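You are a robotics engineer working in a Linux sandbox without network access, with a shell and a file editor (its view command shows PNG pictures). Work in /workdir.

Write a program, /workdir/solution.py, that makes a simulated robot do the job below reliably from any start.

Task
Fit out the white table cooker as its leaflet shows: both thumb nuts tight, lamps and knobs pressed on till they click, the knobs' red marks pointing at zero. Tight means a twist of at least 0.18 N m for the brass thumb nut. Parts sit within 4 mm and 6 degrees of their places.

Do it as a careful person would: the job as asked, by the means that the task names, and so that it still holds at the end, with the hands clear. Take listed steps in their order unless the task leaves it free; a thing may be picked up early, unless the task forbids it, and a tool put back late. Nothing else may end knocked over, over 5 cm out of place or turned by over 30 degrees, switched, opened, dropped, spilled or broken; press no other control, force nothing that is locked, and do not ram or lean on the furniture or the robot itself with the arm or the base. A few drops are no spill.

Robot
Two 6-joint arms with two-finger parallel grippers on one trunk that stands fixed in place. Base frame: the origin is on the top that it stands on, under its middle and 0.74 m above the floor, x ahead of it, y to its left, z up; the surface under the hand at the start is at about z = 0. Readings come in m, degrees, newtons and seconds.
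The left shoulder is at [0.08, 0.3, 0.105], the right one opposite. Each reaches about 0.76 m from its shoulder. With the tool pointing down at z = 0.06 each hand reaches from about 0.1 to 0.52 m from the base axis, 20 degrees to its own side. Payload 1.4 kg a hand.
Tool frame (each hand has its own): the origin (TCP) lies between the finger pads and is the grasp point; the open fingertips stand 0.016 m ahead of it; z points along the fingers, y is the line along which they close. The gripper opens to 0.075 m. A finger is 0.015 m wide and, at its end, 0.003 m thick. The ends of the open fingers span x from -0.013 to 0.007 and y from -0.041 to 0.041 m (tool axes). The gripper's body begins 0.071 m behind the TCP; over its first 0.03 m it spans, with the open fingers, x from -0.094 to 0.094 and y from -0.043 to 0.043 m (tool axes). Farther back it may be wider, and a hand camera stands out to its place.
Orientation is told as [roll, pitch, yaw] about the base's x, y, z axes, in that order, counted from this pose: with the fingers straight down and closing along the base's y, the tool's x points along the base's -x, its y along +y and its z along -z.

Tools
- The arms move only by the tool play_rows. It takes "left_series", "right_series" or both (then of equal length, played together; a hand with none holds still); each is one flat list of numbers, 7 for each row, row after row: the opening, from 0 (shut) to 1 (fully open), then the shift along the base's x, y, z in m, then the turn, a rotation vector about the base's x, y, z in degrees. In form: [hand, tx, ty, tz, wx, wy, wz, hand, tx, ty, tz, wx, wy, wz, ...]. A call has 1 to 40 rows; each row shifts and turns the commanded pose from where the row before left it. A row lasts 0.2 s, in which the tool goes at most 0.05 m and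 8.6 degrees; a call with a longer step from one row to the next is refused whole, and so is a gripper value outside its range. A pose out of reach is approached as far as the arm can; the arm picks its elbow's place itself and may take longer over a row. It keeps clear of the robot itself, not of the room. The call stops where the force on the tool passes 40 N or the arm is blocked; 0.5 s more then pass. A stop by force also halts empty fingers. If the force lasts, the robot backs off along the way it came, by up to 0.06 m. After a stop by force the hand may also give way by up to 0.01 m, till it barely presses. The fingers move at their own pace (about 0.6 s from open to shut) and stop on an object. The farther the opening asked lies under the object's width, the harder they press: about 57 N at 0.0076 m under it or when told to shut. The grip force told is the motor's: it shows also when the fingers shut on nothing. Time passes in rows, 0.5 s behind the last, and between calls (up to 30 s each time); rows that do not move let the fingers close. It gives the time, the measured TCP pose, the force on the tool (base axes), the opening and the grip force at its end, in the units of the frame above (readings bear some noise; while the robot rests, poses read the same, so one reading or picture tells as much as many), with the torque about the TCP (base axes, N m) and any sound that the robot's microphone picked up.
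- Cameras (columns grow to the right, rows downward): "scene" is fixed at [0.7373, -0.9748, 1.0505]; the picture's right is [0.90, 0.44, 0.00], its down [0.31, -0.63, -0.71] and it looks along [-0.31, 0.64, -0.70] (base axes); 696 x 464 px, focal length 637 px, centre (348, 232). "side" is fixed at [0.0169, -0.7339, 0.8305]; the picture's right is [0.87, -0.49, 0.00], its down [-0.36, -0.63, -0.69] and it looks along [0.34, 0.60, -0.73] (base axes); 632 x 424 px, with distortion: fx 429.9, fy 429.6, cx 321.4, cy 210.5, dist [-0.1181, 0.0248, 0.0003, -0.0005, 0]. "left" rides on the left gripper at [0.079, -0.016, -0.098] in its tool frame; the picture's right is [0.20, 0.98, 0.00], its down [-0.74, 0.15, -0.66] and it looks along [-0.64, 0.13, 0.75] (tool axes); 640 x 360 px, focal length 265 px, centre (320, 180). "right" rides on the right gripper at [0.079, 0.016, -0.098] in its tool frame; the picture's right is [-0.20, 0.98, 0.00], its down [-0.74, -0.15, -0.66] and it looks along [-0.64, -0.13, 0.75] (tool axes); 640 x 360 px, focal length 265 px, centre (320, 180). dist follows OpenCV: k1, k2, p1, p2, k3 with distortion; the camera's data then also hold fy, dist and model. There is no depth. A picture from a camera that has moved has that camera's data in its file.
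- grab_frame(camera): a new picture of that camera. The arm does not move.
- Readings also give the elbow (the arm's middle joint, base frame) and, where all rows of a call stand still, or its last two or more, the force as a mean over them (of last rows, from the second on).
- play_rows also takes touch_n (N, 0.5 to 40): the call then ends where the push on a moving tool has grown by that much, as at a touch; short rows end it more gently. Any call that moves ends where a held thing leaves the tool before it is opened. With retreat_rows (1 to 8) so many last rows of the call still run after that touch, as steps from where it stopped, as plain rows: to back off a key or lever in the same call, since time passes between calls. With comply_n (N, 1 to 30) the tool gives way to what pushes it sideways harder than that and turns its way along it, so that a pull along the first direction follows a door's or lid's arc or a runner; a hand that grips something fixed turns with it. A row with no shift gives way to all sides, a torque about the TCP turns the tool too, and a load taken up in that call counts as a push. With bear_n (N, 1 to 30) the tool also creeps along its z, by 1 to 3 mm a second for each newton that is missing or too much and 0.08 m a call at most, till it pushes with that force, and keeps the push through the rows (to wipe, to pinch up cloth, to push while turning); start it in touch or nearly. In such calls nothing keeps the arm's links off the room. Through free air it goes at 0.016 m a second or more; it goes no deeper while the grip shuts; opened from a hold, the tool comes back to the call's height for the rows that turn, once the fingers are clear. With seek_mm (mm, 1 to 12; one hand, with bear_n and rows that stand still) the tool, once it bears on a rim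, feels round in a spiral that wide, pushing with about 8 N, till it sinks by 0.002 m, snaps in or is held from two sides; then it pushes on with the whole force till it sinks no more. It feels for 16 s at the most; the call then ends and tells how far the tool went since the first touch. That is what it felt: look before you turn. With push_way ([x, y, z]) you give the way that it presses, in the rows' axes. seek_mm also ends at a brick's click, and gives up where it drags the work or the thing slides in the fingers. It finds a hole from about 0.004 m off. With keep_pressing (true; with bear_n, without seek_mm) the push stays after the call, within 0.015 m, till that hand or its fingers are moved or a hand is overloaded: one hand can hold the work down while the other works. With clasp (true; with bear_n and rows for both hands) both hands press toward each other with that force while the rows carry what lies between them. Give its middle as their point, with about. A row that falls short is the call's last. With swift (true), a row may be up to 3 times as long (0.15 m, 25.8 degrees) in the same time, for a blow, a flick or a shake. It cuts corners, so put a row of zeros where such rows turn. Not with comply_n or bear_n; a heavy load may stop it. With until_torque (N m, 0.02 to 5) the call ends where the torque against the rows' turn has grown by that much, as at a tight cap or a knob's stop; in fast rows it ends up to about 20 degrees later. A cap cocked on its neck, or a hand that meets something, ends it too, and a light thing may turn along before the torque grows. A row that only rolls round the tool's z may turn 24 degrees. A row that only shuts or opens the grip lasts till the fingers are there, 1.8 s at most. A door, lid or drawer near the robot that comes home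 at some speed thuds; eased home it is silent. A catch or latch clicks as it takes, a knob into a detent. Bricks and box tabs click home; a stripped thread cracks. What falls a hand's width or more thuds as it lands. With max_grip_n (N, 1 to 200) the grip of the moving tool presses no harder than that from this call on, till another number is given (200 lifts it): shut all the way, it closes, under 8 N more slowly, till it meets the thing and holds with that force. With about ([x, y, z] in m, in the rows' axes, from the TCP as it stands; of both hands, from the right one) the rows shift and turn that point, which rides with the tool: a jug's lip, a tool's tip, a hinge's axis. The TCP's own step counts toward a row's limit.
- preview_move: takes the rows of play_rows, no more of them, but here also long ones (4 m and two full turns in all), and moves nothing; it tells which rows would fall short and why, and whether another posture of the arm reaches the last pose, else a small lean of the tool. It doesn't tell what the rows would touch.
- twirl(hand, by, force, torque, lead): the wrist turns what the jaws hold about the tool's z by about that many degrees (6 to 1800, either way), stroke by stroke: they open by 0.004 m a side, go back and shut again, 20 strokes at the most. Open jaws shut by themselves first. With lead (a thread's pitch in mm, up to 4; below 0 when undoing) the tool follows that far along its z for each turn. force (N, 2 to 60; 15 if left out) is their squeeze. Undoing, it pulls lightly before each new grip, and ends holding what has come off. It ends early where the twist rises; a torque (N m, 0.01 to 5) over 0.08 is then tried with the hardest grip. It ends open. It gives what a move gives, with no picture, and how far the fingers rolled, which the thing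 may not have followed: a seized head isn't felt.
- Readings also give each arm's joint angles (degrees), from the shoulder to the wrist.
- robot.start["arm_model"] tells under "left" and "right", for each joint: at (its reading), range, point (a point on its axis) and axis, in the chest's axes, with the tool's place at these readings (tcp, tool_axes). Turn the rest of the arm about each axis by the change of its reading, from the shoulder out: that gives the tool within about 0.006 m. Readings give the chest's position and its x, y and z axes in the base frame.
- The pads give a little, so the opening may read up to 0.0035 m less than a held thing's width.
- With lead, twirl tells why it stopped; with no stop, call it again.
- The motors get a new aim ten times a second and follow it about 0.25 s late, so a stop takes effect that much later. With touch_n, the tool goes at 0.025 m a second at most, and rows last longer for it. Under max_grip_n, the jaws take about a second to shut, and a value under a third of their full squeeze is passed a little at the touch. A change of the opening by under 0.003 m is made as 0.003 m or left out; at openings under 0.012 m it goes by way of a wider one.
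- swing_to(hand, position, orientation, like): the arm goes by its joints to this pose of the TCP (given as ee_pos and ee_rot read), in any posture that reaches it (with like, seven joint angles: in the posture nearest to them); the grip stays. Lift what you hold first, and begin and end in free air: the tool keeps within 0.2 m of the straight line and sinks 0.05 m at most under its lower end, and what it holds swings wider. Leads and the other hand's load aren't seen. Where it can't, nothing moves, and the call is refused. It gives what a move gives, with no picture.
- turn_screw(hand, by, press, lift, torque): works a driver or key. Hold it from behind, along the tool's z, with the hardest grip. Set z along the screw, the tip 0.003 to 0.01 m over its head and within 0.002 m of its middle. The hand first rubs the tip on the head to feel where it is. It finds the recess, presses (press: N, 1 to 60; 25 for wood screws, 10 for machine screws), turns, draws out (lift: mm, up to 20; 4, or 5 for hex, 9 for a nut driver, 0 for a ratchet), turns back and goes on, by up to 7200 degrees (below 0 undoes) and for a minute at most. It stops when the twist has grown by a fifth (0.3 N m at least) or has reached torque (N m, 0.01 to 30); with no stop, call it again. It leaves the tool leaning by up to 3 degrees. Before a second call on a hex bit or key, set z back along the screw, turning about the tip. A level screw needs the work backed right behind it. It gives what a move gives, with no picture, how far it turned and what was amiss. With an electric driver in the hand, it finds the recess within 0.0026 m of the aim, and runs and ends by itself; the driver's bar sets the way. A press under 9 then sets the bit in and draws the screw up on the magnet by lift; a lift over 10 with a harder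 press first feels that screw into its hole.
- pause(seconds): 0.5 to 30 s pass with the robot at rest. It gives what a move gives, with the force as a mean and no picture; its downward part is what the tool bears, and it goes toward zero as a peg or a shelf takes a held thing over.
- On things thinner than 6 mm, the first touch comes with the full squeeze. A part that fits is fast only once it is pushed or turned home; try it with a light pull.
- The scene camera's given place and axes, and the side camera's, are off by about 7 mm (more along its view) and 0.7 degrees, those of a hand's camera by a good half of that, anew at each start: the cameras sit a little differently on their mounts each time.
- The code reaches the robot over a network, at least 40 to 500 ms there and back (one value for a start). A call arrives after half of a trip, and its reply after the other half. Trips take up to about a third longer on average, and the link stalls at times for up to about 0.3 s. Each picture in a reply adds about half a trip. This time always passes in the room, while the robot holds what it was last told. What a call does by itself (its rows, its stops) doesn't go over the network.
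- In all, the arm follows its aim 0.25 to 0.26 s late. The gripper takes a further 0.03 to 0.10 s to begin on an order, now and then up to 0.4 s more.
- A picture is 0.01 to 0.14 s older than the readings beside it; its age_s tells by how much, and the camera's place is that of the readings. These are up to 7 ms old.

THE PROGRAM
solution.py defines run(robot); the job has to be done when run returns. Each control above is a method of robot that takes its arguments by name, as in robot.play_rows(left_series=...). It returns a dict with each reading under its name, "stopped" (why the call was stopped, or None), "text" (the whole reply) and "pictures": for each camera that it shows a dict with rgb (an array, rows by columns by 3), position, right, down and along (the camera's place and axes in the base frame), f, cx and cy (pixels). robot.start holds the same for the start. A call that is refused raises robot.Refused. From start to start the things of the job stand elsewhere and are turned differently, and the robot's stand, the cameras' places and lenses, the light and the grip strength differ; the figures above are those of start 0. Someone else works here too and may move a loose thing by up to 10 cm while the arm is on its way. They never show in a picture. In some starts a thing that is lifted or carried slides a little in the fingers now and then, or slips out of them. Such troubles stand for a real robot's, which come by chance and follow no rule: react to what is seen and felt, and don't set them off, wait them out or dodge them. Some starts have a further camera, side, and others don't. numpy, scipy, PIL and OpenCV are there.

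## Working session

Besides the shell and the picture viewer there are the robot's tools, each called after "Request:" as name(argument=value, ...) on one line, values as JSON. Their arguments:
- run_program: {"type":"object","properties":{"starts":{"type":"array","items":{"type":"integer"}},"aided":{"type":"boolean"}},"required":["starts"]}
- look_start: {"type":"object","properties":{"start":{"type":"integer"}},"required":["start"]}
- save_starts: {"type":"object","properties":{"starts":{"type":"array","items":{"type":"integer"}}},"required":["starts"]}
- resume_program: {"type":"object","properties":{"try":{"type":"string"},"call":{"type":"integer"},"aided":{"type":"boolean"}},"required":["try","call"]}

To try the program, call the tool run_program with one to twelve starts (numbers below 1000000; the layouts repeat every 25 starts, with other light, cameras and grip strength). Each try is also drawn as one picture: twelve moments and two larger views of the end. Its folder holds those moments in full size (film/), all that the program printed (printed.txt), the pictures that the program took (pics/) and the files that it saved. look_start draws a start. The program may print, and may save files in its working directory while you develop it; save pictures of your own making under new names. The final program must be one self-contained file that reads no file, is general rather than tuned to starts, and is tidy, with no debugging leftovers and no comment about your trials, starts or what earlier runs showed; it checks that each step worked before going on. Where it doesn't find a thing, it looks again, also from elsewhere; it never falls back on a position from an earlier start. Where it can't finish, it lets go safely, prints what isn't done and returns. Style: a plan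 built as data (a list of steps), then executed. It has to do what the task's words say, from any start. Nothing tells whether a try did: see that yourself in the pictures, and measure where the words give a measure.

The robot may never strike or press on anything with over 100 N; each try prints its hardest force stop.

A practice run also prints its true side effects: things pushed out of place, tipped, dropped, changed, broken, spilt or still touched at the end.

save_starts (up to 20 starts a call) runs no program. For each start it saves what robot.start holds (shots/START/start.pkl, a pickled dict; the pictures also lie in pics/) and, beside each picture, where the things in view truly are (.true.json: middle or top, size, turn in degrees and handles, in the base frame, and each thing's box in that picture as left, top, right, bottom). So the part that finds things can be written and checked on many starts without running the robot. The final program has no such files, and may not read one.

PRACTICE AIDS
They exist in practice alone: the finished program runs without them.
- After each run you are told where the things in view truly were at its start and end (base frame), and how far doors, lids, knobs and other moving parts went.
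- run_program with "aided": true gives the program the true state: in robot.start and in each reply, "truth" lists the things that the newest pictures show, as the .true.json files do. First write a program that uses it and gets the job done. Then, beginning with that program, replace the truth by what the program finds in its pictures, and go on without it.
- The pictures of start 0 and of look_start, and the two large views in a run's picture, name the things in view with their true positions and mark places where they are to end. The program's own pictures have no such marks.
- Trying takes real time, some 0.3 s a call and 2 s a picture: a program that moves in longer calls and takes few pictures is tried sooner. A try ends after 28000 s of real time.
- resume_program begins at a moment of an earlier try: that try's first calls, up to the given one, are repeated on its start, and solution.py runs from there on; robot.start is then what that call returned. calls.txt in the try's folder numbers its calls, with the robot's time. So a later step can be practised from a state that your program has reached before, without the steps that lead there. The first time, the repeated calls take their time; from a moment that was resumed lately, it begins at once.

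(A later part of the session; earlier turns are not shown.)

```bash
cd /workdir; cat src/g_hand.py
```

```text
# ------------------------------------------------------------------------------------------------
# Moving a hand
# ------------------------------------------------------------------------------------------------

class Trouble(Exception):
    """Something did not go as planned; what is known has been updated, and the step may be tried again."""


FAULTS = Trouble, ValueError, IndexError


def gripper_points():
    """Points of the fingertips and of the rest of the hand; the last column tells with which finger they move."""
    tips, rest = [], []
    for z in (16, 13, 10, 7, 3, -1, -5, -10, -15, -20, -27, -34, -42, -50, -58, -66):
        front, back, thick, thin = (np.interp(-z, -FINGER[:, 0], FINGER[:, k]) for k in range(1, 5))
        for x in np.linspace(back, front, int((front - back) / (3.8 if z > -22 else 9)) + 2):
            for s, y in itertools.product((1, -1), (0, np.interp(x, (back, front), (thin, thick)) + 0.3)):
                (tips if z > -22 else rest).append((x, s * y, z, s))
    rest += [(x, y, -69, 0) for x in np.linspace(-94, 24, 12) for y in np.linspace(-44, 44, 9)]
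    rest += [(79 + x, y, -98 + z, 0) for x in (-15, 0, 15) for y in (-31, -16, 0, 16, 31) for z in (-14, 14)]
    rest += [(-44 + 50 * math.cos(a), 50 * math.sin(a), z, 0) for a in np.arange(12) * 30 * DEG for z in (-100, -170)]
    return np.array(tips) * [MM, MM, MM, 1], np.array(rest) * [MM, MM, MM, 1]


TIP_POINTS, BODY_POINTS = gripper_points()


def headroom(points, tools, widths, terrain, layer):
    """For each tool frame, the least height of these points of the hand above a layer of the terrain."""
    X = points[:, :3] @ np.swapaxes(tools[:, :3, :3], 1, 2) + tools[:, None, :3, 3]
    X += points[:, 3:] * (tools[:, :3, 1] * np.reshape(widths, (-1, 1)) / 2)[:, None]
    return (X[..., 2] - layer[terrain.cell(X)]).min(1)


class Hand:
    """Drives one arm in its joints, making up for their friction and their steady errors."""

    FRICTION = np.array([0.24, 0.62, 0.45, 0.36, 0.40, 0.38]) * DEG
    SPRINGS = np.array([80.0, 80, 80, 10, 10, 10])
    FULL_WIDTH = 75 * MM
    FARTHEST = 0.45

    def __init__(self, robot, name):
        self.robot, self.name, self.side = robot, name, 1 if name == "left" else -1
        mount = inv(self.read_pose(robot.start)) @ camera_frame(robot.start["pictures"][name])
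        self.arm, self.snaps = Arm([0.06, 0.3 * self.side, 0.105], mount), 0
        self.note(robot.start)
        self.sent, self.bias, self.way = self.q.copy(), np.zeros(6), np.zeros(6)
        self.opening, self.adrift = 1.0, True
        self.held = self.in_hand = self.as_gripped = self.held_width = None
        self.parked = False
        if TRACE: self.log = []

    def read_pose(self, reply):
        R = Rotation.from_euler("xyz", reply[self.name + "_ee_rot"], degrees=True).as_matrix()
        return frame(R @ DOWN, reply[self.name + "_ee_pos"])

    def note(self, reply):
        self.reply = reply
        self.q = self.arm.solve(self.read_pose(reply))
        self.width = reply[self.name + "_grip_width"]
        self.torque = reply[self.name + "_moment"][2]
        self.snaps += str(reply.get("heard")).count("snap") - str(reply.get("heard")).count("pop")
        if TRACE and reply.get("heard"): trace("HEARD", reply["heard"])

    @property
    def tool(self):
        return self.arm.tool(self.q, self.way)

    @property
    def has_slid(self):
        """Whether the fingers have come to hold their part elsewhere than at first."""
        return abs(self.width - self.held_width) > 3 * MM

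    def view(self):
        picture = self.robot.grab_frame(camera=self.name)["pictures"][self.name]
        return View(self.arm, picture, self.way, self.width)

    def lose_track(self):
        """After a stop, the commanded pose is only known to be near the measured one."""
        self.sent, self.adrift = self.q + self.bias, True

    def regain_track(self):
        """In free air: commands the present pose outright, so that the commanded pose is known again."""
        T = self.arm.chain(self.q + self.bias)[0]
        angles = Rotation.from_matrix(T[:3, :3] @ DOWN).as_euler("xyz", degrees=True)
        try:
            self.sent = self.q + self.bias
            self.note(self.robot.swing_to(hand=self.name, position=T[:3, 3].tolist(), orientation=angles.tolist(),
                                          like=list(self.reply[self.name + "_joint angles"])))
        except self.robot.Refused:
            pass
        self.adrift = False

    def play(self, aims, **options):
        """Plays a row for each aim of the motors, and more where a step is too long."""
        aims = np.clip(aims, JOINT_LOW - 1.5 * DEG, JOINT_HIGH + 1.5 * DEG)
        frames = self.arm.chain(np.array([self.sent, *aims]))[0]
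        rows = []
        for step in map(gap, frames[1:], frames):
            parts = int(max(norm(step[:3]) / 0.048, norm(step[3:]) / (8.3 * DEG))) + 1
            rows += [[self.opening, *step[:3] / parts, *step[3:] / DEG / parts]] * parts
        if not np.isfinite(rows).all():
            raise Trouble("a pose is out of reach")
        self.parked = False
        for first in range(0, len(rows), 40):
            try:
                self.note(self.robot.play_rows(**{self.name + "_series": np.ravel(rows[first:first + 40]).tolist()},
                                               **options))
                stopped = self.reply["stopped"]
            except self.robot.Refused as refusal:
                stopped = str(refusal)
            if stopped:
                self.lose_track()
                raise Trouble(f"the {self.name} arm was stopped: {stopped}")
        self.sent = aims[-1]

    def load(self, q, force, point=None):
        """How far the aims must lead the joints for the tool to exert a force at one of its points."""
        return force @ self.arm.jacobian(q, point)[:3] / self.SPRINGS

    def weight(self, q):
        if not self.held or not self.held.kind.mass:
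            return 0
        return self.load(q, 9.81 * self.held.kind.mass * EZ, apply(self.in_hand, self.held.kind.shape.middle))

    @property
    def idle(self):
        """The aims under which the joints stay where they are and the tool presses on nothing."""
        return self.q + self.bias + self.weight(self.q)

    def follow(self, path, pace=1.0, last=0.1, heed=1.2 * DEG, bear=0.0, **options):
        """Runs along postures, easing in and out and bearing down by some newtons.

        It learns from where it ends, unless a joint misses by more than heed, which is put down to a touch.
        """
        if not len(path):
            return
        path = np.array([self.q, *np.clip(path, JOINT_LOW, JOINT_HIGH)])
        frames = self.arm.chain(path)[0]
        steps = np.array(list(map(gap, frames[1:], frames))) if np.isfinite(path).all() else None
        if steps is None:
            raise Trouble("a pose is out of reach")
        sizes = np.maximum(np.linalg.norm(steps[:, :3], axis=1) / 0.036, np.linalg.norm(steps[:, 3:], axis=1) / 0.11)
        length = np.r_[0, np.cumsum(sizes + 1e-6)]
        marks, step = [length[-1]], last
        while marks[-1] > 0:
            marks.append(marks[-1] - step)
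            step = min(pace, step + 0.25, 0.25 + 0.5 * marks[-1])
        aims, trailing = [], self.q
        for mark in marks[-2::-1]:
            q = np.array([np.interp(mark, length, column) for column in path.T])
            trailing = trailing.clip(q - 0.1 * DEG, q + 0.1 * DEG)
            sense = (q - trailing) / (0.1 * DEG)
            self.way = np.where(np.abs(sense) > 0.9, np.sign(sense), self.way)
            aims.append(q + sense * self.FRICTION + self.bias + self.weight(q) + self.load(q, -bear * EZ))
        self.play(aims, **options)
        miss = path[-1] - self.q
        if TRACE: self.log.append((path[-1].copy(), miss.copy(), self.bias.copy(), sense.copy(), heed, last, path[-1] - path[0]))
        if np.abs(miss).max() < heed:
            self.bias = self.bias + miss - 0.65 * miss.clip(-0.35 * DEG, 0.35 * DEG)
        if np.abs(self.bias).max() > 2.5 * DEG:
            if TRACE: trace("BIAS RESET", self.bias / DEG)
            self.bias = np.zeros(6)
            self.lose_track()

    def line(self, start, end, count=8):
        """Postures along a straight line of the tool, without its start."""
        step = gap(end, start)
        return self.arm.posture(np.array([moved(start, step * (k + 1) / count) for k in range(count)]), self.way)

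    def rise(self, start, height):
        """Postures straight up from a tool frame, as far as the joints allow."""
        path = self.line(start, shift(z=height) @ start)
        return path[:np.argmin(np.r_[self.arm.room(path) > 0.5 * DEG, False])]

    def clearance(self, tools, terrain, width=None):
        """Least height of the hand, and of what it holds, above the terrain with its margins."""
        width = width or max(self.width, self.opening * self.FULL_WIDTH)
        room = headroom(np.vstack([TIP_POINTS[::3], BODY_POINTS]), tools, width, terrain, terrain.cruise)
        if not self.held:
            return room
        X = apply(self.in_hand, np.vstack([self.held.kind.skin[0], self.held.kind.shape.points[::8]]))
        return np.minimum(room, headroom(np.c_[X, X[:, 0] * 0], tools, width, terrain, terrain.wide))

    def arch(self, start, end, terrain, margin):
        """Postures from one to another, with the shoulder leaning back as far as it takes to pass over things."""
        share = np.r_[0, np.linspace(0, 1, 12 + int(np.abs(end - start).max() / (4 * DEG))), 1]
        path = start + (end - start) * share[:, None]
        if self.held:
            tools = self.arm.tool(path)
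            chord = tools[0, 0, 3] + (tools[-1, 0, 3] - tools[0, 0, 3]) * share
            tools[:, 0, 3] = np.minimum(tools[:, 0, 3], np.maximum(chord, self.FARTHEST))
            drawn_in = self.arm.posture(tools)
            path = np.where((self.arm.room(drawn_in) > 0)[:, None], drawn_in, path)
        for _ in range(12):
            tools = self.arm.tool(path)
            short = (margin - self.clearance(tools, terrain))[1:-1].clip(0, 0.03)
            if short.max() < 2 * MM:
                return path
            lever = np.linalg.norm(tools[1:-1, :2, 3] - self.arm.shoulder[:2], axis=1)
            back = ndimage.maximum_filter1d(short / np.maximum(lever, 0.2), 5)
            path[1:-1, 1] -= np.maximum(back, ndimage.uniform_filter1d(back, 7))
        return None

    def travel(self, goal, terrain, drop=0.0, margin=12 * MM, **options):
        """Goes up clear of things, over them, and straight down by drop to a tool frame."""
        here = self.tool
        low = margin - self.clearance(here[None], terrain)[0]
        if self.adrift:
            if low > 0:
                self.follow(self.rise(here, low + 5 * MM))
            self.regain_track()
            here, low = self.tool, 0
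        up = self.rise(here, low + 3 * MM) if low > 0 else np.zeros((0, 6))
        end = self.arm.posture(goal, self.way)
        drop = max(drop, margin + 3 * MM - self.clearance(goal[None], terrain)[0])
        down = np.vstack([self.rise(goal, drop)[::-1], end]) if drop > 0 else end[None]
        start = up[-1] if len(up) else self.q
        over = self.arch(start, down[0], terrain, margin)
        if over is None:
            halves = [self.arch(a, b, terrain, margin) for a, b in ((start, self.ready()), (self.ready(), down[0]))]
            if any(half is None for half in halves):
                raise Trouble("there is no free way for the arm")
            over = np.vstack(halves)
        self.follow(np.vstack([up, over, down]), heed=math.inf, **options)

    def move(self, goal, **options):
        self.follow(self.line(self.tool, goal), **options)

    def lift(self, height):
        """Goes straight up, out of touch with things."""
        self.follow(self.rise(self.tool, height), last=0.25, heed=0)

    def park(self, terrain):
        if not self.parked:
            self.travel(self.arm.tool(self.ready(20)), terrain, last=0.3)
            self.parked = True

    def ready(self, heading=0.0):
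        return np.array([heading * self.side, 8, 0, -10, 0, 0]) * DEG

    def set_opening(self, width, **options):
        self.opening = float(np.clip(width / self.FULL_WIDTH, 0, 1))
        self.play([self.sent], **options)

    def push(self, force, rocking=0.0):
        """Builds up a downward force on the fingertips, and then lets a sideways one go twice round."""
        aim = self.idle + self.load(self.q, -force * EZ, FINGERTIP * EZ)
        ways = [rot(EZ * angle * DEG) @ EX for angle in range(0, 720, 30)] if rocking else []
        self.play([self.sent + (aim - self.sent) * share for share in (1 / 3, 2 / 3, 1)]
                  + [aim + self.load(self.q, rocking * way, FINGERTIP * EZ) for way in ways] + [aim])

    def twist(self, start, angle):
        """Turns the tool to an angle from a frame, about the upright between its fingertips."""
        about = shift(*apply(start, (FINGERTIP - 4 * MM) * EZ))
        self.move(about @ turn(EZ, angle) @ inv(about) @ start, heed=0)

    def lean_for(self, drop, point):
        """The turn of the shoulder alone that lowers a point of the tool by so much."""
        return np.eye(6)[1] * drop / -self.arm.slopes(self.q, self.way, point)[2, 1]

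    def poise(self, tool, point, height):
        """Comes down from above to where the shoulder alone would lower the tool by height to a frame."""
        poised = self.arm.tool(self.arm.posture(tool, self.way) - self.lean_for(height, point), self.way)
        top = shift(z=15 * MM) @ poised
        up = self.rise(self.tool, top[2, 3] - self.tool[2, 3]) if top[2, 3] > self.tool[2, 3] + 8 * MM else []
        self.follow([*up, *self.line(top, poised)])

    def ease_off(self, point, height):
        """Raises a point of the tool to a height by the shoulder alone, so that the other joints stay as they are."""
        aim = self.idle - np.eye(6)[1] * self.FRICTION
        for _ in range(4):
            short = height - apply(self.tool, point)[2]
            if short < 3 * MM:
                break
            aim = aim - self.lean_for(short, point)
            self.play([aim, aim])
            self.way[1] = -1

    def dab(self, tool, point, past, yaw_matters):
        """From just above a tool frame: shakes the wrist into line, then lowers the tool past it by the shoulder.

        The dying shake leaves the wrist's joints at their aims, where friction would stop them short.
        """
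        miss = np.r_[apply(tool, point) - apply(self.tool, point), gap(tool, self.tool)[3:]]
        weights = 1 / np.array([0.1 * MM, 0.1 * MM, 0.1 * MM, 2 * DEG, 2 * DEG, (0.2 if yaw_matters else 2) * DEG])
        wrist, shoulder = np.array([0, 0, 0, 1, 1, 1]), np.eye(6)[1]
        slopes = self.arm.slopes(self.q, self.way, point) * (wrist + shoulder)
        turns = np.linalg.lstsq(slopes * weights[:, None], miss * weights, rcond=None)[0]
        lined_up, lean = self.idle + turns * wrist, turns * shoulder + self.lean_for(past, point)
        self.play([lined_up + wrist * angle * DEG for angle in (1.3, -1.0, 0.75, -0.55, 0.35, -0.15)]
                  + [lined_up + shoulder * self.FRICTION + lean * share for share in (0.45, 0.75, 1)])
        self.way = self.way * (1 - wrist - shoulder) + shoulder

    def sink(self, point, depth):
        """Aims a point of the tool lower, by the shoulder alone."""
        self.play([self.sent + self.lean_for(depth, point)])

    def viewpoints(self, points, count, terrain, taken=(), nearest=0.13, margin=25 * MM, variety=0.0):
        """Tool frames from which these points are best told apart in depth, given the views already taken."""
        rng = np.random.default_rng(len(taken) + count)
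        n, mount = 2500, self.arm.mount
        tools = np.tile(np.eye(4), (n, 1, 1))
        tools[:, :3, :3] = (Rotation.from_rotvec(rng.normal(0, 0.3, (n, 3)) * [1, 1, 0]).as_matrix()
                            @ about_axis(2, rng.uniform(-math.pi, math.pi, n)) @ DOWN)
        sight = unit(np.c_[rng.uniform(-0.4, 0.4, n), rng.uniform(-0.35, -0.1, n), np.ones(n)])
        seen = apply(mount, sight * rng.uniform(nearest, nearest + 0.1, (n, 1)))
        tools[:, :3, 3] = points[rng.integers(len(points), size=n)] - np.einsum("nij,nj->ni", tools[:, :3, :3], seen)
        tools = tools[self.arm.room(self.arm.posture(tools)) > 3 * DEG][:500]
        tools = tools[self.clearance(tools, terrain, self.FULL_WIDTH) > margin][:250]
        cameras = np.array([view.frame for view in taken] + list(tools @ mount)).reshape(-1, 4, 4)
        sight = points - cameras[:, None, :3, 3]
        local = sight @ cameras[:, :3, :3]
        u, v = (local[..., k] / np.maximum(local[..., 2], 1e-3) for k in (0, 1))
        shown = (np.abs(u) < 1.05) & (v > -0.55) & (v < np.where(np.abs(u) < 0.75, 0.08, 0.5))
        rays = unit(sight)
        for back in (8, 16, 28, 45):
            X = points - rays * back * MM
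            shown &= X[..., 2] > terrain.height(X)
        weight = shown * np.abs(rays[..., 2]) / np.maximum(np.sum(sight ** 2, -1), nearest ** 2) ** 1.5 * 0.2 ** 3
        gain = weight[..., None, None] * (np.eye(3) - rays[..., :, None] * rays[..., None, :])
        known, gain = gain[:len(taken)].sum(0) + 0.08 * np.eye(3), gain[len(taken):]
        postures, chosen = self.arm.posture(tools), []
        for _ in range(min(count, len(tools))):
            before = np.array([self.q] + [view.q for view in taken] + list(postures[chosen]))
            novelty = np.linalg.norm((postures[:, None] - before) * [0.5, 0.5, 0.5, 1, 2, 0.4], axis=2).min(1)
            chosen.append(np.argmax(np.log(np.linalg.det(known + gain)).mean(1) + variety * novelty))
            known = known + gain[chosen[-1]]
        chosen.sort(key=lambda k: postures[k, 5] * np.sign(-self.q[5]))
        return list(tools[chosen])
```

```bash
cd /workdir; cat src/i_plan.py src/j_job.py
```

```text
# ------------------------------------------------------------------------------------------------
# The plan, and choosing how to hold a thing
# ------------------------------------------------------------------------------------------------

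class Slot:
    """A part's place in the pan's frame, in millimetres.

    engage is how far above that place the part meets what guides it, and play how far off it may be there.
    slack is how far above its place it may be let go; travel how much farther it is then screwed or pressed down.
    host is the slot whose part has the hole or the shaft that this one goes on.
    """

    def __init__(self, name, kind, at, engage, play, slack=0, travel=0, host=None):
        self.name, self.kind, self.host, self.place = name, kind, host, shift(*np.array(at) * MM)
        self.engage, self.play, self.slack, self.travel = engage * MM, play * MM, slack * MM, travel * MM


def both_sides(name, kind, at, z, hosts=(None, None), **numbers):
    return [Slot(f"{word} {name}", kind, (at[0], side * at[1], z), host=host, **numbers)
            for word, side, host in zip(("right", "left"), (-1, 1), hosts)]


SPRING_SLOTS = [Slot(f"spring {k + 1}", SPRING, (*at, 8), 10.5, 1.5, slack=4) for k, at in enumerate(PEGS_AT)]
BLOCK_SLOTS = [Slot("capacitor", CAPACITOR, (*CAPACITOR_AT, 8), 6, 1.1, slack=2),
               Slot("terminal block", TERMINAL, (*TERMINAL_AT, 8), 6, 1.1, slack=2)]
REGULATOR_SLOTS = both_sides("regulator", REGULATOR, REGULATOR_AT, 8, engage=6, play=1.1, slack=2)
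ELEMENT_SLOTS = both_sides("element", ELEMENT, ELEMENT_AT, 28, engage=11, play=2)
PANEL_SLOT = Slot("control panel", PANEL, (STUD_AT[0], 0, 36.2), 17, 1)
NUT_SLOTS = both_sides("thumb nut", NUT, STUD_AT, 44.5, engage=8.5, play=1, travel=5.3)
LAMP_SLOTS = [Slot(f"{paint} lamp", LAMPS[paint], (STUD_AT[0], y, 24), 15.2, 1.8, slack=6, travel=1.8, host=PANEL_SLOT)
              for paint, y in (("orange", -LAMP_AT), ("red", LAMP_AT))]
KNOB_SLOTS = both_sides("knob", KNOB, REGULATOR_AT, 44.8, REGULATOR_SLOTS, engage=9.7, play=1, travel=1.3)
INNER_SLOTS = SPRING_SLOTS + BLOCK_SLOTS + REGULATOR_SLOTS

# Each step names a method of Job and the slots that it works on, in the order of the leaflet.
PLAN = [
    *(("fit", slot) for slot in INNER_SLOTS),
    ("review", *INNER_SLOTS),
    *(("fit", slot) for slot in ELEMENT_SLOTS + [PANEL_SLOT]),
    *((action, slot) for slot in NUT_SLOTS for action in ("fit", "run_down", "tighten")),
    *((action, slot) for slot in LAMP_SLOTS for action in ("fit", "press")),
    *((action, slot) for slot in KNOB_SLOTS for action in ("fit", "press", "point")),
    ("review", *BLOCK_SLOTS, *ELEMENT_SLOTS, *LAMP_SLOTS, *KNOB_SLOTS),
]

PARTS = [slot.kind for action, slot, *_ in PLAN if action == "fit"]

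HOVER = 30 * MM
GAPS = (4.5 * MM, 2.2 * MM)
STEEPEST = 52 * DEG


def tilt_of(tools):
    return np.arccos(-tools[..., 2, 2].clip(-1, 1))


def backed(tool, distance):
    """The tool frame drawn back as nearly straight up as the plane of its pads allows."""
    return shift(*distance * unit(EZ - tool[:3, 1] * tool[2, 1])) @ tool


def fingers_down(tip, tilts):
    """Tool frames with the fingertips at a point: for each tilt, two clockwise turns in small steps."""
    return np.array([[shift(*tip) @ turn(EZ, -angle * DEG) @ turn(EY, tilt * DEG) @ frame(DOWN) @ shift(z=-FINGERTIP)
                      for angle in range(0, 720, 5)] for tilt in tilts])


def longest_run(flags):
    """The indices of the longest unbroken row of true flags."""
    labels = ndimage.label(flags)[0]
    return np.flatnonzero(labels == np.bincount(labels, flags).argmax()) if flags.any() else []


def next_offset(misses, play):
    """Where a part is likeliest to go in, counted from where its place is seen, given where it did not."""
    offsets = grid((0, 0), (6 * MM, 6 * MM), 0.25 * MM)
    belief = (1 + np.sum((offsets / max(MM, 0.7 * play)) ** 2, -1) / 3) ** -2.5
    for age, miss in enumerate(misses[::-1]):
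        belief *= 1 - 0.8 * 0.98 ** age * np.exp(-np.sum(((offsets - miss)[..., :2] / play) ** 2, -1) ** 2)
    return offsets.reshape(-1, 3)[ndimage.gaussian_filter(belief, 3 * play / MM, mode="constant").argmax()]


def rate(hand, tools, widths, terrain, gap=GAPS[1], hover=HOVER):
    """How well a hand can come down to each tool frame and work its fingers there: 1.5 at best, -9 if not at all."""
    shape, quality = tools.shape[:-2], np.full(tools.shape[:-2], -9.0).ravel()
    tools, widths = tools.reshape(-1, 4, 4), np.broadcast_to(widths, shape).ravel()
    usable = np.flatnonzero((tilt_of(tools) < STEEPEST) & (np.abs(tools[:, 2, 1]) < 0.45)
                            & (hand.side * tools[:, 1, 3] > -0.27))
    for k in np.array_split(usable, len(usable) // 2000 + 1):
        room = np.minimum(*(hand.arm.room(hand.arm.posture(shift(z=z) @ tools[k])) for z in (0, hover)))
        k, room = k[room > 0.5 * DEG], room[room > 0.5 * DEG]
        tips = np.minimum(*(headroom(TIP_POINTS, tools[k], widths[k] + g, terrain, terrain.near) for g in (0, 2 * gap)))
        k, room, tips = (column[tips > -2 * MM] for column in (k, room, tips))
        grazing = 0.25 * (2.5 - tips / MM).clip(0) + 0.4 * (-tips / MM).clip(0)
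        body, cramped = (headroom(points, tools[k], widths[k] + 2 * gap, terrain, terrain.wide)
                         for points in (BODY_POINTS, TIP_POINTS[::3]))
        quality[k] = np.where(body > 0, 1.5 - 0.45 * (tilt_of(tools[k]) / (45 * DEG)) ** 2
                              - 0.6 * (1 - room / (10 * DEG)).clip(0) - grazing
                              - 0.1 * (5 - body / MM).clip(0) - 0.05 * (-cramped / MM).clip(0, 6), -9)
    return quality.reshape(shape)


class Planner:
    """Weighs the ways of bringing one thing to its place: at once, or by putting it down and taking it anew."""

    GOOD = 0.35
    rng = np.random.default_rng(0)

    def __init__(self, hands, slot, goal, terrain):
        self.hands, self.slot, self.kind, self.terrain = hands, slot, slot.kind, terrain
        self.endings = list(itertools.product(sorted({0, slot.slack}), slot.kind.same))
        self.goals = np.array([shift(z=early) @ goal @ same for early, same in self.endings])
        self.firm = -0.04 * (self.kind.depths.max() - self.kind.depths) / MM
        self.at_goal = {hand: self.rate_goals(hand, self.kind.grasps, self.kind.widths).max(0) + self.firm
                        for hand in hands}
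        self.enough = min(0.2, max(quality.max() for quality in self.at_goal.values()) - 0.5)

    def rate_goals(self, hand, grasps, widths):
        """Quality for each of the goal frames and each grasp."""
        tools = self.goals[:, None] @ grasps
        quality = rate(hand, tools, widths, self.terrain, hover=self.slot.engage + 20 * MM)
        quality -= 0.9 * (tilt_of(tools) / (45 * DEG)) ** 2 * (self.slot.travel > 0 and self.kind.stands)
        return quality - np.array([[0.2 * (early > 0)] for early, _ in self.endings])

    def free_spots(self):
        """The roomiest places on the bench, the boards, the pan's floor and the panel."""
        top = self.terrain.top
        level = (self.terrain.near - cv2.erode(top, np.ones((3, 3), np.uint8)) < 0.3 * MM) & (top > -MM)
        room = cv2.distanceTransform((level & ((top < 10 * MM) | (np.abs(top - 39.2 * MM) < MM))).astype(np.uint8),
                                     cv2.DIST_L2, 3) * MM
        spots = grid((0.28, self.goals[0, 1, 3] * 0.1), (0.17, 0.44), 4 * MM).reshape(-1, 3)
        spots[:, 2] = self.terrain.height(spots)
        room, chosen = room[self.terrain.cell(spots)].clip(0, self.kind.shape.reach + 0.04), []
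        while room.max() > self.kind.shape.reach * 0.9 + 3 * MM and len(chosen) < 24:
            chosen.append(np.r_[spots[room.argmax()], room.max()])
            room[np.linalg.norm(spots - chosen[-1][:3], axis=1) < 0.06] = 0
        return np.array(chosen).reshape(-1, 4)

    def ways_to_rest(self, grasps, merit):
        """The best ways of letting go over the origin: grasp index, frame at rest, frame at the release."""
        kind, ways = self.kind, []
        rolls = np.array(turns_about(EZ, 24)) if kind.is_round else np.eye(4)[None]
        for up in kind.rests:
            rests = kind.resting(up) @ (kind.same if kind.spins else kind.same[:, None] @ rolls).reshape(-1, 4, 4)
            if abs(up[2]) > 0.99:
                rests = rests[np.unique(np.round(rests[:, 2, 2]), return_index=True)[1]]
            tools = rests[:, None] @ grasps
            tilt = np.where(np.abs(tools[..., 2, 1]) < 0.15, tilt_of(tools), math.pi)
            score = merit - 0.45 * ((tilt - 15 * DEG).clip(0) / (45 * DEG)) ** 2 + self.rng.uniform(0, 0.1, tilt.shape)
            for i, k in zip(*np.unravel_index(np.argsort(-score, None)[:24], score.shape)):
                corners, middle = apply(rests[i], kind.shape.corners), apply(rests[i], kind.shape.middle)
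                ahead = unit(tools[i, k, :3, 2] * [1, 1, 0] + 1e-9)
                tipping = math.atan2((corners[corners[:, 2] < MM] @ ahead).max(), middle[2])
                lean = np.clip(tilt[i, k] - 28 * DEG, 0, min(0.6 * tipping if kind.stands else math.pi, 30 * DEG))
                leaning = shift(*middle) @ turn(np.cross(ahead, -EZ), lean) @ shift(*-middle) @ rests[i]
                if tilt[i, k] - lean < STEEPEST:
                    ways.append((k, rests[i], shift(z=-apply(leaning, kind.shape.corners)[:, 2].min()) @ leaning))
        return ways

    def prospects(self, poses):
        """How near a thing at rest in each of these poses is to its place."""
        kind = self.kind
        frames = (poses[:, None] @ kind.same[::3 if kind.spins else 1])[:, :, None]
        rights = np.arccos(-kind.grasps[:, 2, 2].clip(-1, 1)) < 58 * DEG * kind.stands
        value = np.zeros(len(poses))
        for hand in self.hands:
            for bonus, merit in ((1.5, self.at_goal[hand]), (0.2, np.where(rights, 1 + self.firm, -9))):
                tilts = tilt_of(frames @ kind.grasps[merit > self.GOOD]) if (merit > self.GOOD).any() else None
                if tilts is None:
                    continue
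                usable = np.flatnonzero(merit > self.GOOD)
                score = merit[usable] - 0.45 * (tilts.min(1) / (45 * DEG)) ** 2 + self.rng.uniform(0, 0.3, len(usable))
                picked = usable[np.argsort(-score, 1)[:, :16]]
                quality = rate(hand, frames @ kind.grasps[picked][:, None], kind.widths[picked][:, None], self.terrain)
                quality = np.minimum(quality.max(1), merit[picked]).max(1)
                value = np.maximum(value, np.where(quality > self.GOOD, quality + bonus, 0))
        return value

    def stopover(self, hand, grasps, widths, merit):
        """The best way to put the thing down: quality, prospect, grasp index, frames at rest and at the release."""
        ways, spots = self.ways_to_rest(grasps, merit), self.free_spots()
        if not ways or not len(spots):
            return -9, 0, 0, None, None
        index, rests, releases = map(np.array, zip(*ways))
        places = np.array([[shift(*spot[:3]) @ turn(EZ, a * DEG) for a in range(0, 360, 20)] for spot in spots])
        quality = rate(hand, places[:, :, None] @ (releases @ grasps[index]), widths[index], self.terrain, GAPS[0])
        quality = np.minimum(quality - 0.3 * (1 - spots[:, 3, None, None] / spots[0, 3]), merit[index])
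        ups, least = np.round(rests[:, 2, 2]), np.clip(quality.max() - 0.3, -1.5, 0)
        picks = []
        for spot, up in itertools.product(range(len(spots)), np.unique(ups)):
            own = np.where(ups == up, quality[spot], -9)
            picks += [(spot, yaw, own[yaw].argmax()) for yaw in np.flatnonzero(own.max(1) > least)]
        if not picks:
            return -9, 0, 0, None, None
        spot, yaw, way = np.array(picks).T
        poses = places[spot, yaw] @ rests[way]
        prospect = self.prospects(poses)
        carried = np.linalg.norm(poses[:, :2, 3] - (self.goals[0, :2, 3] + hand.tool[:2, 3]) / 2, axis=1)
        upright = (poses[:, None] @ self.kind.same)[..., 2, 2].max(1)
        k = np.argmax(quality[spot, yaw, way] + prospect + 0.8 * upright - 0.5 * carried)
        return (quality[spot[k], yaw[k], way[k]], prospect[k], index[way[k]], poses[k],
                places[spot[k], yaw[k]] @ releases[way[k]])

    def pick(self, pose, shunned, stopovers):
        """The best way to take the thing: score, hand, the tool's frame in the thing's, its width, the finger gap."""
        kind, choices, ratings = self.kind, [], {}
        tools = (pose @ kind.same)[:, None] @ kind.grasps
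        for hand in self.hands:
            quality = np.array([rate(hand, tools, kind.widths, self.terrain, gap) - 0.2 * k
                                for k, gap in enumerate(GAPS)])
            for tool in shunned:
                quality -= 0.3 * (np.einsum("skij,ij->sk", tools[..., :3, :3], tool[:3, :3]) > 2.85)
            ratings[hand], best = quality, quality.max((0, 1)) + self.firm
            both = np.minimum(best, self.at_goal[hand])
            k = np.argmax(both + 0.3 * (best + self.at_goal[hand]))
            choices.append((both[k] + 0.25 * stopovers, hand, k))
        if max(choice[0] for choice in choices) < 0.75:
            for hand in self.hands:
                best = ratings[hand].max((0, 1)) + self.firm
                usable = np.flatnonzero(best > -1)
                if len(usable):
                    quality, prospect, k, *_ = self.stopover(hand, kind.grasps[usable], kind.widths[usable],
                                                             best[usable])
                    afterwards = prospect - 1.5 if prospect > 1.5 else 0.25 * prospect - 0.1
                    choices.append((min(quality, afterwards, 1.1) - 0.3, hand, usable[k]))
        score, hand, k = max(choices, key=lambda choice: choice[0])
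        gap, same = np.unravel_index(ratings[hand][:, :, k].argmax(), ratings[hand].shape[:2])
        if TRACE: trace("plan", kind.name, ["%.2f %s" % (c[0], c[1].name) for c in choices], "tilt", round(tilt_of(tools[same, k]) / DEG))
        return score, hand, kind.same[same] @ kind.grasps[k], kind.widths[k], GAPS[gap]


# ------------------------------------------------------------------------------------------------
# Keeping track of the things
# ------------------------------------------------------------------------------------------------

class Bench:
    """The hands, what they know of the things on the bench, and their ways of looking."""

    def __init__(self, robot):
        self.hands = [Hand(robot, name) for name in HANDS[::-1]]
        self.things, self.pan = [], None

    def others(self, thing):
        return [other for other in self.things if other is not thing]

    def loose(self):
        return [thing for thing in self.things if thing.kind in PARTS and not thing.slot]

    def missing(self):
        kinds = list(PARTS)
        for thing in self.things + [hand.held for hand in self.hands if hand.held]:
            if thing.kind in kinds:
                kinds.remove(thing.kind)
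        return kinds

    def make_way(self, hand):
        """Parks the other hand, and gives the terrain."""
        terrain = Terrain(self.things)
        for other in self.hands:
            if other is not hand:
                other.park(terrain)
        return terrain

    def survey(self):
        """Finds the pan, calibrates both arms on it, and finds the bench, the boards and the parts."""
        self.things, self.pan = [], None
        unknown = Terrain([Thing(BENCH, shift(0.65, z=0.06)), Thing(STAND, np.eye(4))])
        for hand in self.hands:
            hand.park(unknown)
        views = {hand: self.calibrate(hand, unknown) for hand in self.hands}
        everything = sum(views.values(), [])
        pan = self.pan.pose
        self.things += [Thing(BENCH, find_front_edge(everything, pan)), Thing(STAND, self.hands[0].arm.base)]
        for hand, kind in zip(self.hands, (RACK, BOARD)):
            pose = find_board(kind, views[hand][-7:], self.things, apply(pan, [-0.03, 0.335 * hand.side, 0]))
            if pose is not None:
                self.things.append(Thing(kind, pose))
        self.things += search(PARTS, everything, self.things, pan[:2, 3] - (0.03, 0), (0.23, 0.56))
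        self.things += [Thing(REST, shift(*thing.pose[:2, 3]) @ turn(EZ, yaw_of(thing.pose)))
                        for thing in self.things if thing.kind is PANEL]
        if TRACE: self.views = everything; trace("missing", [k.name for k in self.missing()])

    def calibrate(self, hand, terrain):
        calibration, views = Calibration(hand.arm), []
        for x, y in ((0.33, 0.03), (0.33, 0.12), (0.25, 0.0), (0.42, 0.05), (0.33, -0.08)):
            centre = np.array([x, y * hand.side, 0])
            area = grid(centre, (0.14, 0.16), 0.04, 0.07).reshape(-1, 3)
            hand.travel(hand.viewpoints(area, 1, terrain, nearest=0.17, margin=0.05)[0], terrain, margin=0.04)
            views.append(hand.view())
            seen = calibration.find_pan(views[-1], centre)
            if seen is not None:
                break
        else:
            raise Trouble("the cooker's pan is not to be found")
        if self.pan is None:
            self.pan = Thing(PAN, shift(*seen[:2, 3]) @ turn(EZ, yaw_of(seen)))
            self.things.append(self.pan)
        pan = self.pan.pose
        calibration.add(views[-1], pan, seen)
        bare = Terrain([Thing(BENCH, shift(0.65)), Thing(STAND, np.eye(4)), self.pan])
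        bare.cruise = terrain.cruise
        areas = ((-0.04, 0.05), (0.2, 0.14), 7, 1.2), ((0, 0.36), (0.19, 0.15), 7, 0.0)
        for (x, y), half, count, variety in areas:
            area = grid(pan[:2, 3] + (x, y * hand.side), half, 0.03, 0.02).reshape(-1, 3)
            for k, tool in enumerate(hand.viewpoints(area, count, bare, views, 0.15, 0.03, variety)):
                hand.opening = (0.25, 0.6, 1.0)[k % 3] if y < 0.2 else 0.0
                hand.travel(tool, terrain, margin=0.025)
                views.append(hand.view())
                calibration.add(views[-1], pan)
        calibration.finish(views, pan)
        hand.park(terrain)
        return views

    def look(self, points, count, nearest=0.11, margin=12 * MM, taken=()):
        """Pictures of some points from several sides, taken by the nearer hand."""
        hand = self.hands[int(points[:, 1].mean() > self.pan.pose[1, 3])]
        terrain, views = self.make_way(hand), []
        for tool in hand.viewpoints(points, count, terrain, taken, nearest, margin):
            hand.travel(tool, terrain, margin=margin, last=0.25)
            views.append(hand.view())
        return views

    def inspect(self, thing):
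        """Looks closely at how a loose thing lies; forgets it if it is not there."""
        kind, others = thing.kind, self.others(thing)
        points = apply(thing.pose, kind.feet[::12])
        points[:, 2] = points[:, 2].max() + MM
        scenes = {view: Scene(view, others) for view in self.look(points, 3, max(0.11, kind.shape.reach))}
        found = identify([kind], thing.middle, scenes, others, Terrain(others), np.random.default_rng(0), thing.pose)
        if TRACE: trace("inspect", kind.name, found and (round(found.support, 2), mmdeg(gap(found.pose, thing.pose)), found.pose[2, :3]), [show(v, [found or thing]) for v in scenes])
        if not found:
            self.lost(thing)
        thing.pose, thing.sure = found.pose, True

    def lost(self, thing):
        """Forgets a thing and looks for it round where it was."""
        self.things = self.others(thing)
        self.rescan(thing.middle[:2], (0.13, 0.13))
        raise Trouble(f"the {thing.kind.name} was not where it had been")

    def rescan(self, centre, half, count=6):
        """Looks over an area anew: checks the loose things known there and searches it for the missing ones."""
        terrain = Terrain(self.things)
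        points = grid(centre, half, 0.025).reshape(-1, 3)
        points[:, 2] = terrain.near[terrain.cell(points)] + 8 * MM
        points = points[(points[:, 2] > 0) & (points[:, 2] < 0.08) & (points[:, 0] > 0.1)]
        if not len(points):
            return
        views = self.look(points, count, 0.14, 25 * MM)
        scenes = [Scene(view, [thing for thing in self.things if thing not in self.loose()]) for view in views]
        for thing in self.loose():
            gain, area = evidence(thing.kind, thing.pose[None], scenes)
            if area[0] > thing.kind.shape.reach ** 2 and gain[0] < 0.3 * area[0]:
                self.things.remove(thing)
        self.things += search(self.missing(), views, self.things, centre, half)
        if TRACE: trace("rescan", centre, "missing", [k.name for k in self.missing()], [show(v, self.loose(), False) for v in views])

    def find(self, kind):
        """The loose things of a kind, after searching the whole bench if none is known."""
        for x, y in itertools.product((0.07, -0.13), (-0.36, 0.36, -0.12, 0.12)):
            if any(thing.kind is kind for thing in self.loose()):
                break
            self.rescan(self.pan.pose[:2, 3] + (x, y), (0.13, 0.17))
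        things = [thing for thing in self.loose() if thing.kind is kind]
        if not things:
            raise Trouble(f"no {kind.name} is to be found")
        return things

    def sight_pan(self, view, held=()):
        """The move from where the cooker is believed to stand to where this view shows it."""
        pan = self.pan.pose
        firmness = firm_in(view.frame, pan, 1.2 * MM, 0.3 * DEG)
        around = among(self.others(self.pan) + list(held))
        fit = Fit(PAN.shape, pan, [view], firmness, (5, 3, 2, 2), around)
        if fit.support < 0.45 and fit.count > 60:
            firmness = firm_at(PAN, pan, [15 * MM, 15 * MM, MM], [0.3 * DEG, 0.3 * DEG, 3 * DEG])
            starts = [shift(*spot) @ pan for spot in grid((0, 0), (8 * MM, 8 * MM), 7.9 * MM).reshape(-1, 3)]
            wider = max((Fit(PAN.shape, start, [view], firmness, (12, 8, 5, 3, 2), around, pan) for start in starts),
                        key=lambda fit: fit.support)
            if TRACE: trace("PAN WIDER sup %.2f -> %.2f" % (fit.support, wider.support), mmdeg(gap(wider.pose, pan)), show(view, [Thing(PAN, wider.pose)]))
            fit = wider if wider.support > max(fit.support + 0.15, 0.5) else fit
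        if TRACE: trace("pan sup %.2f n %.0f" % (fit.support, fit.count), mmdeg(gap(fit.pose @ inv(pan) @ view.tool, view.tool)))
        return fit.pose @ inv(pan)
```

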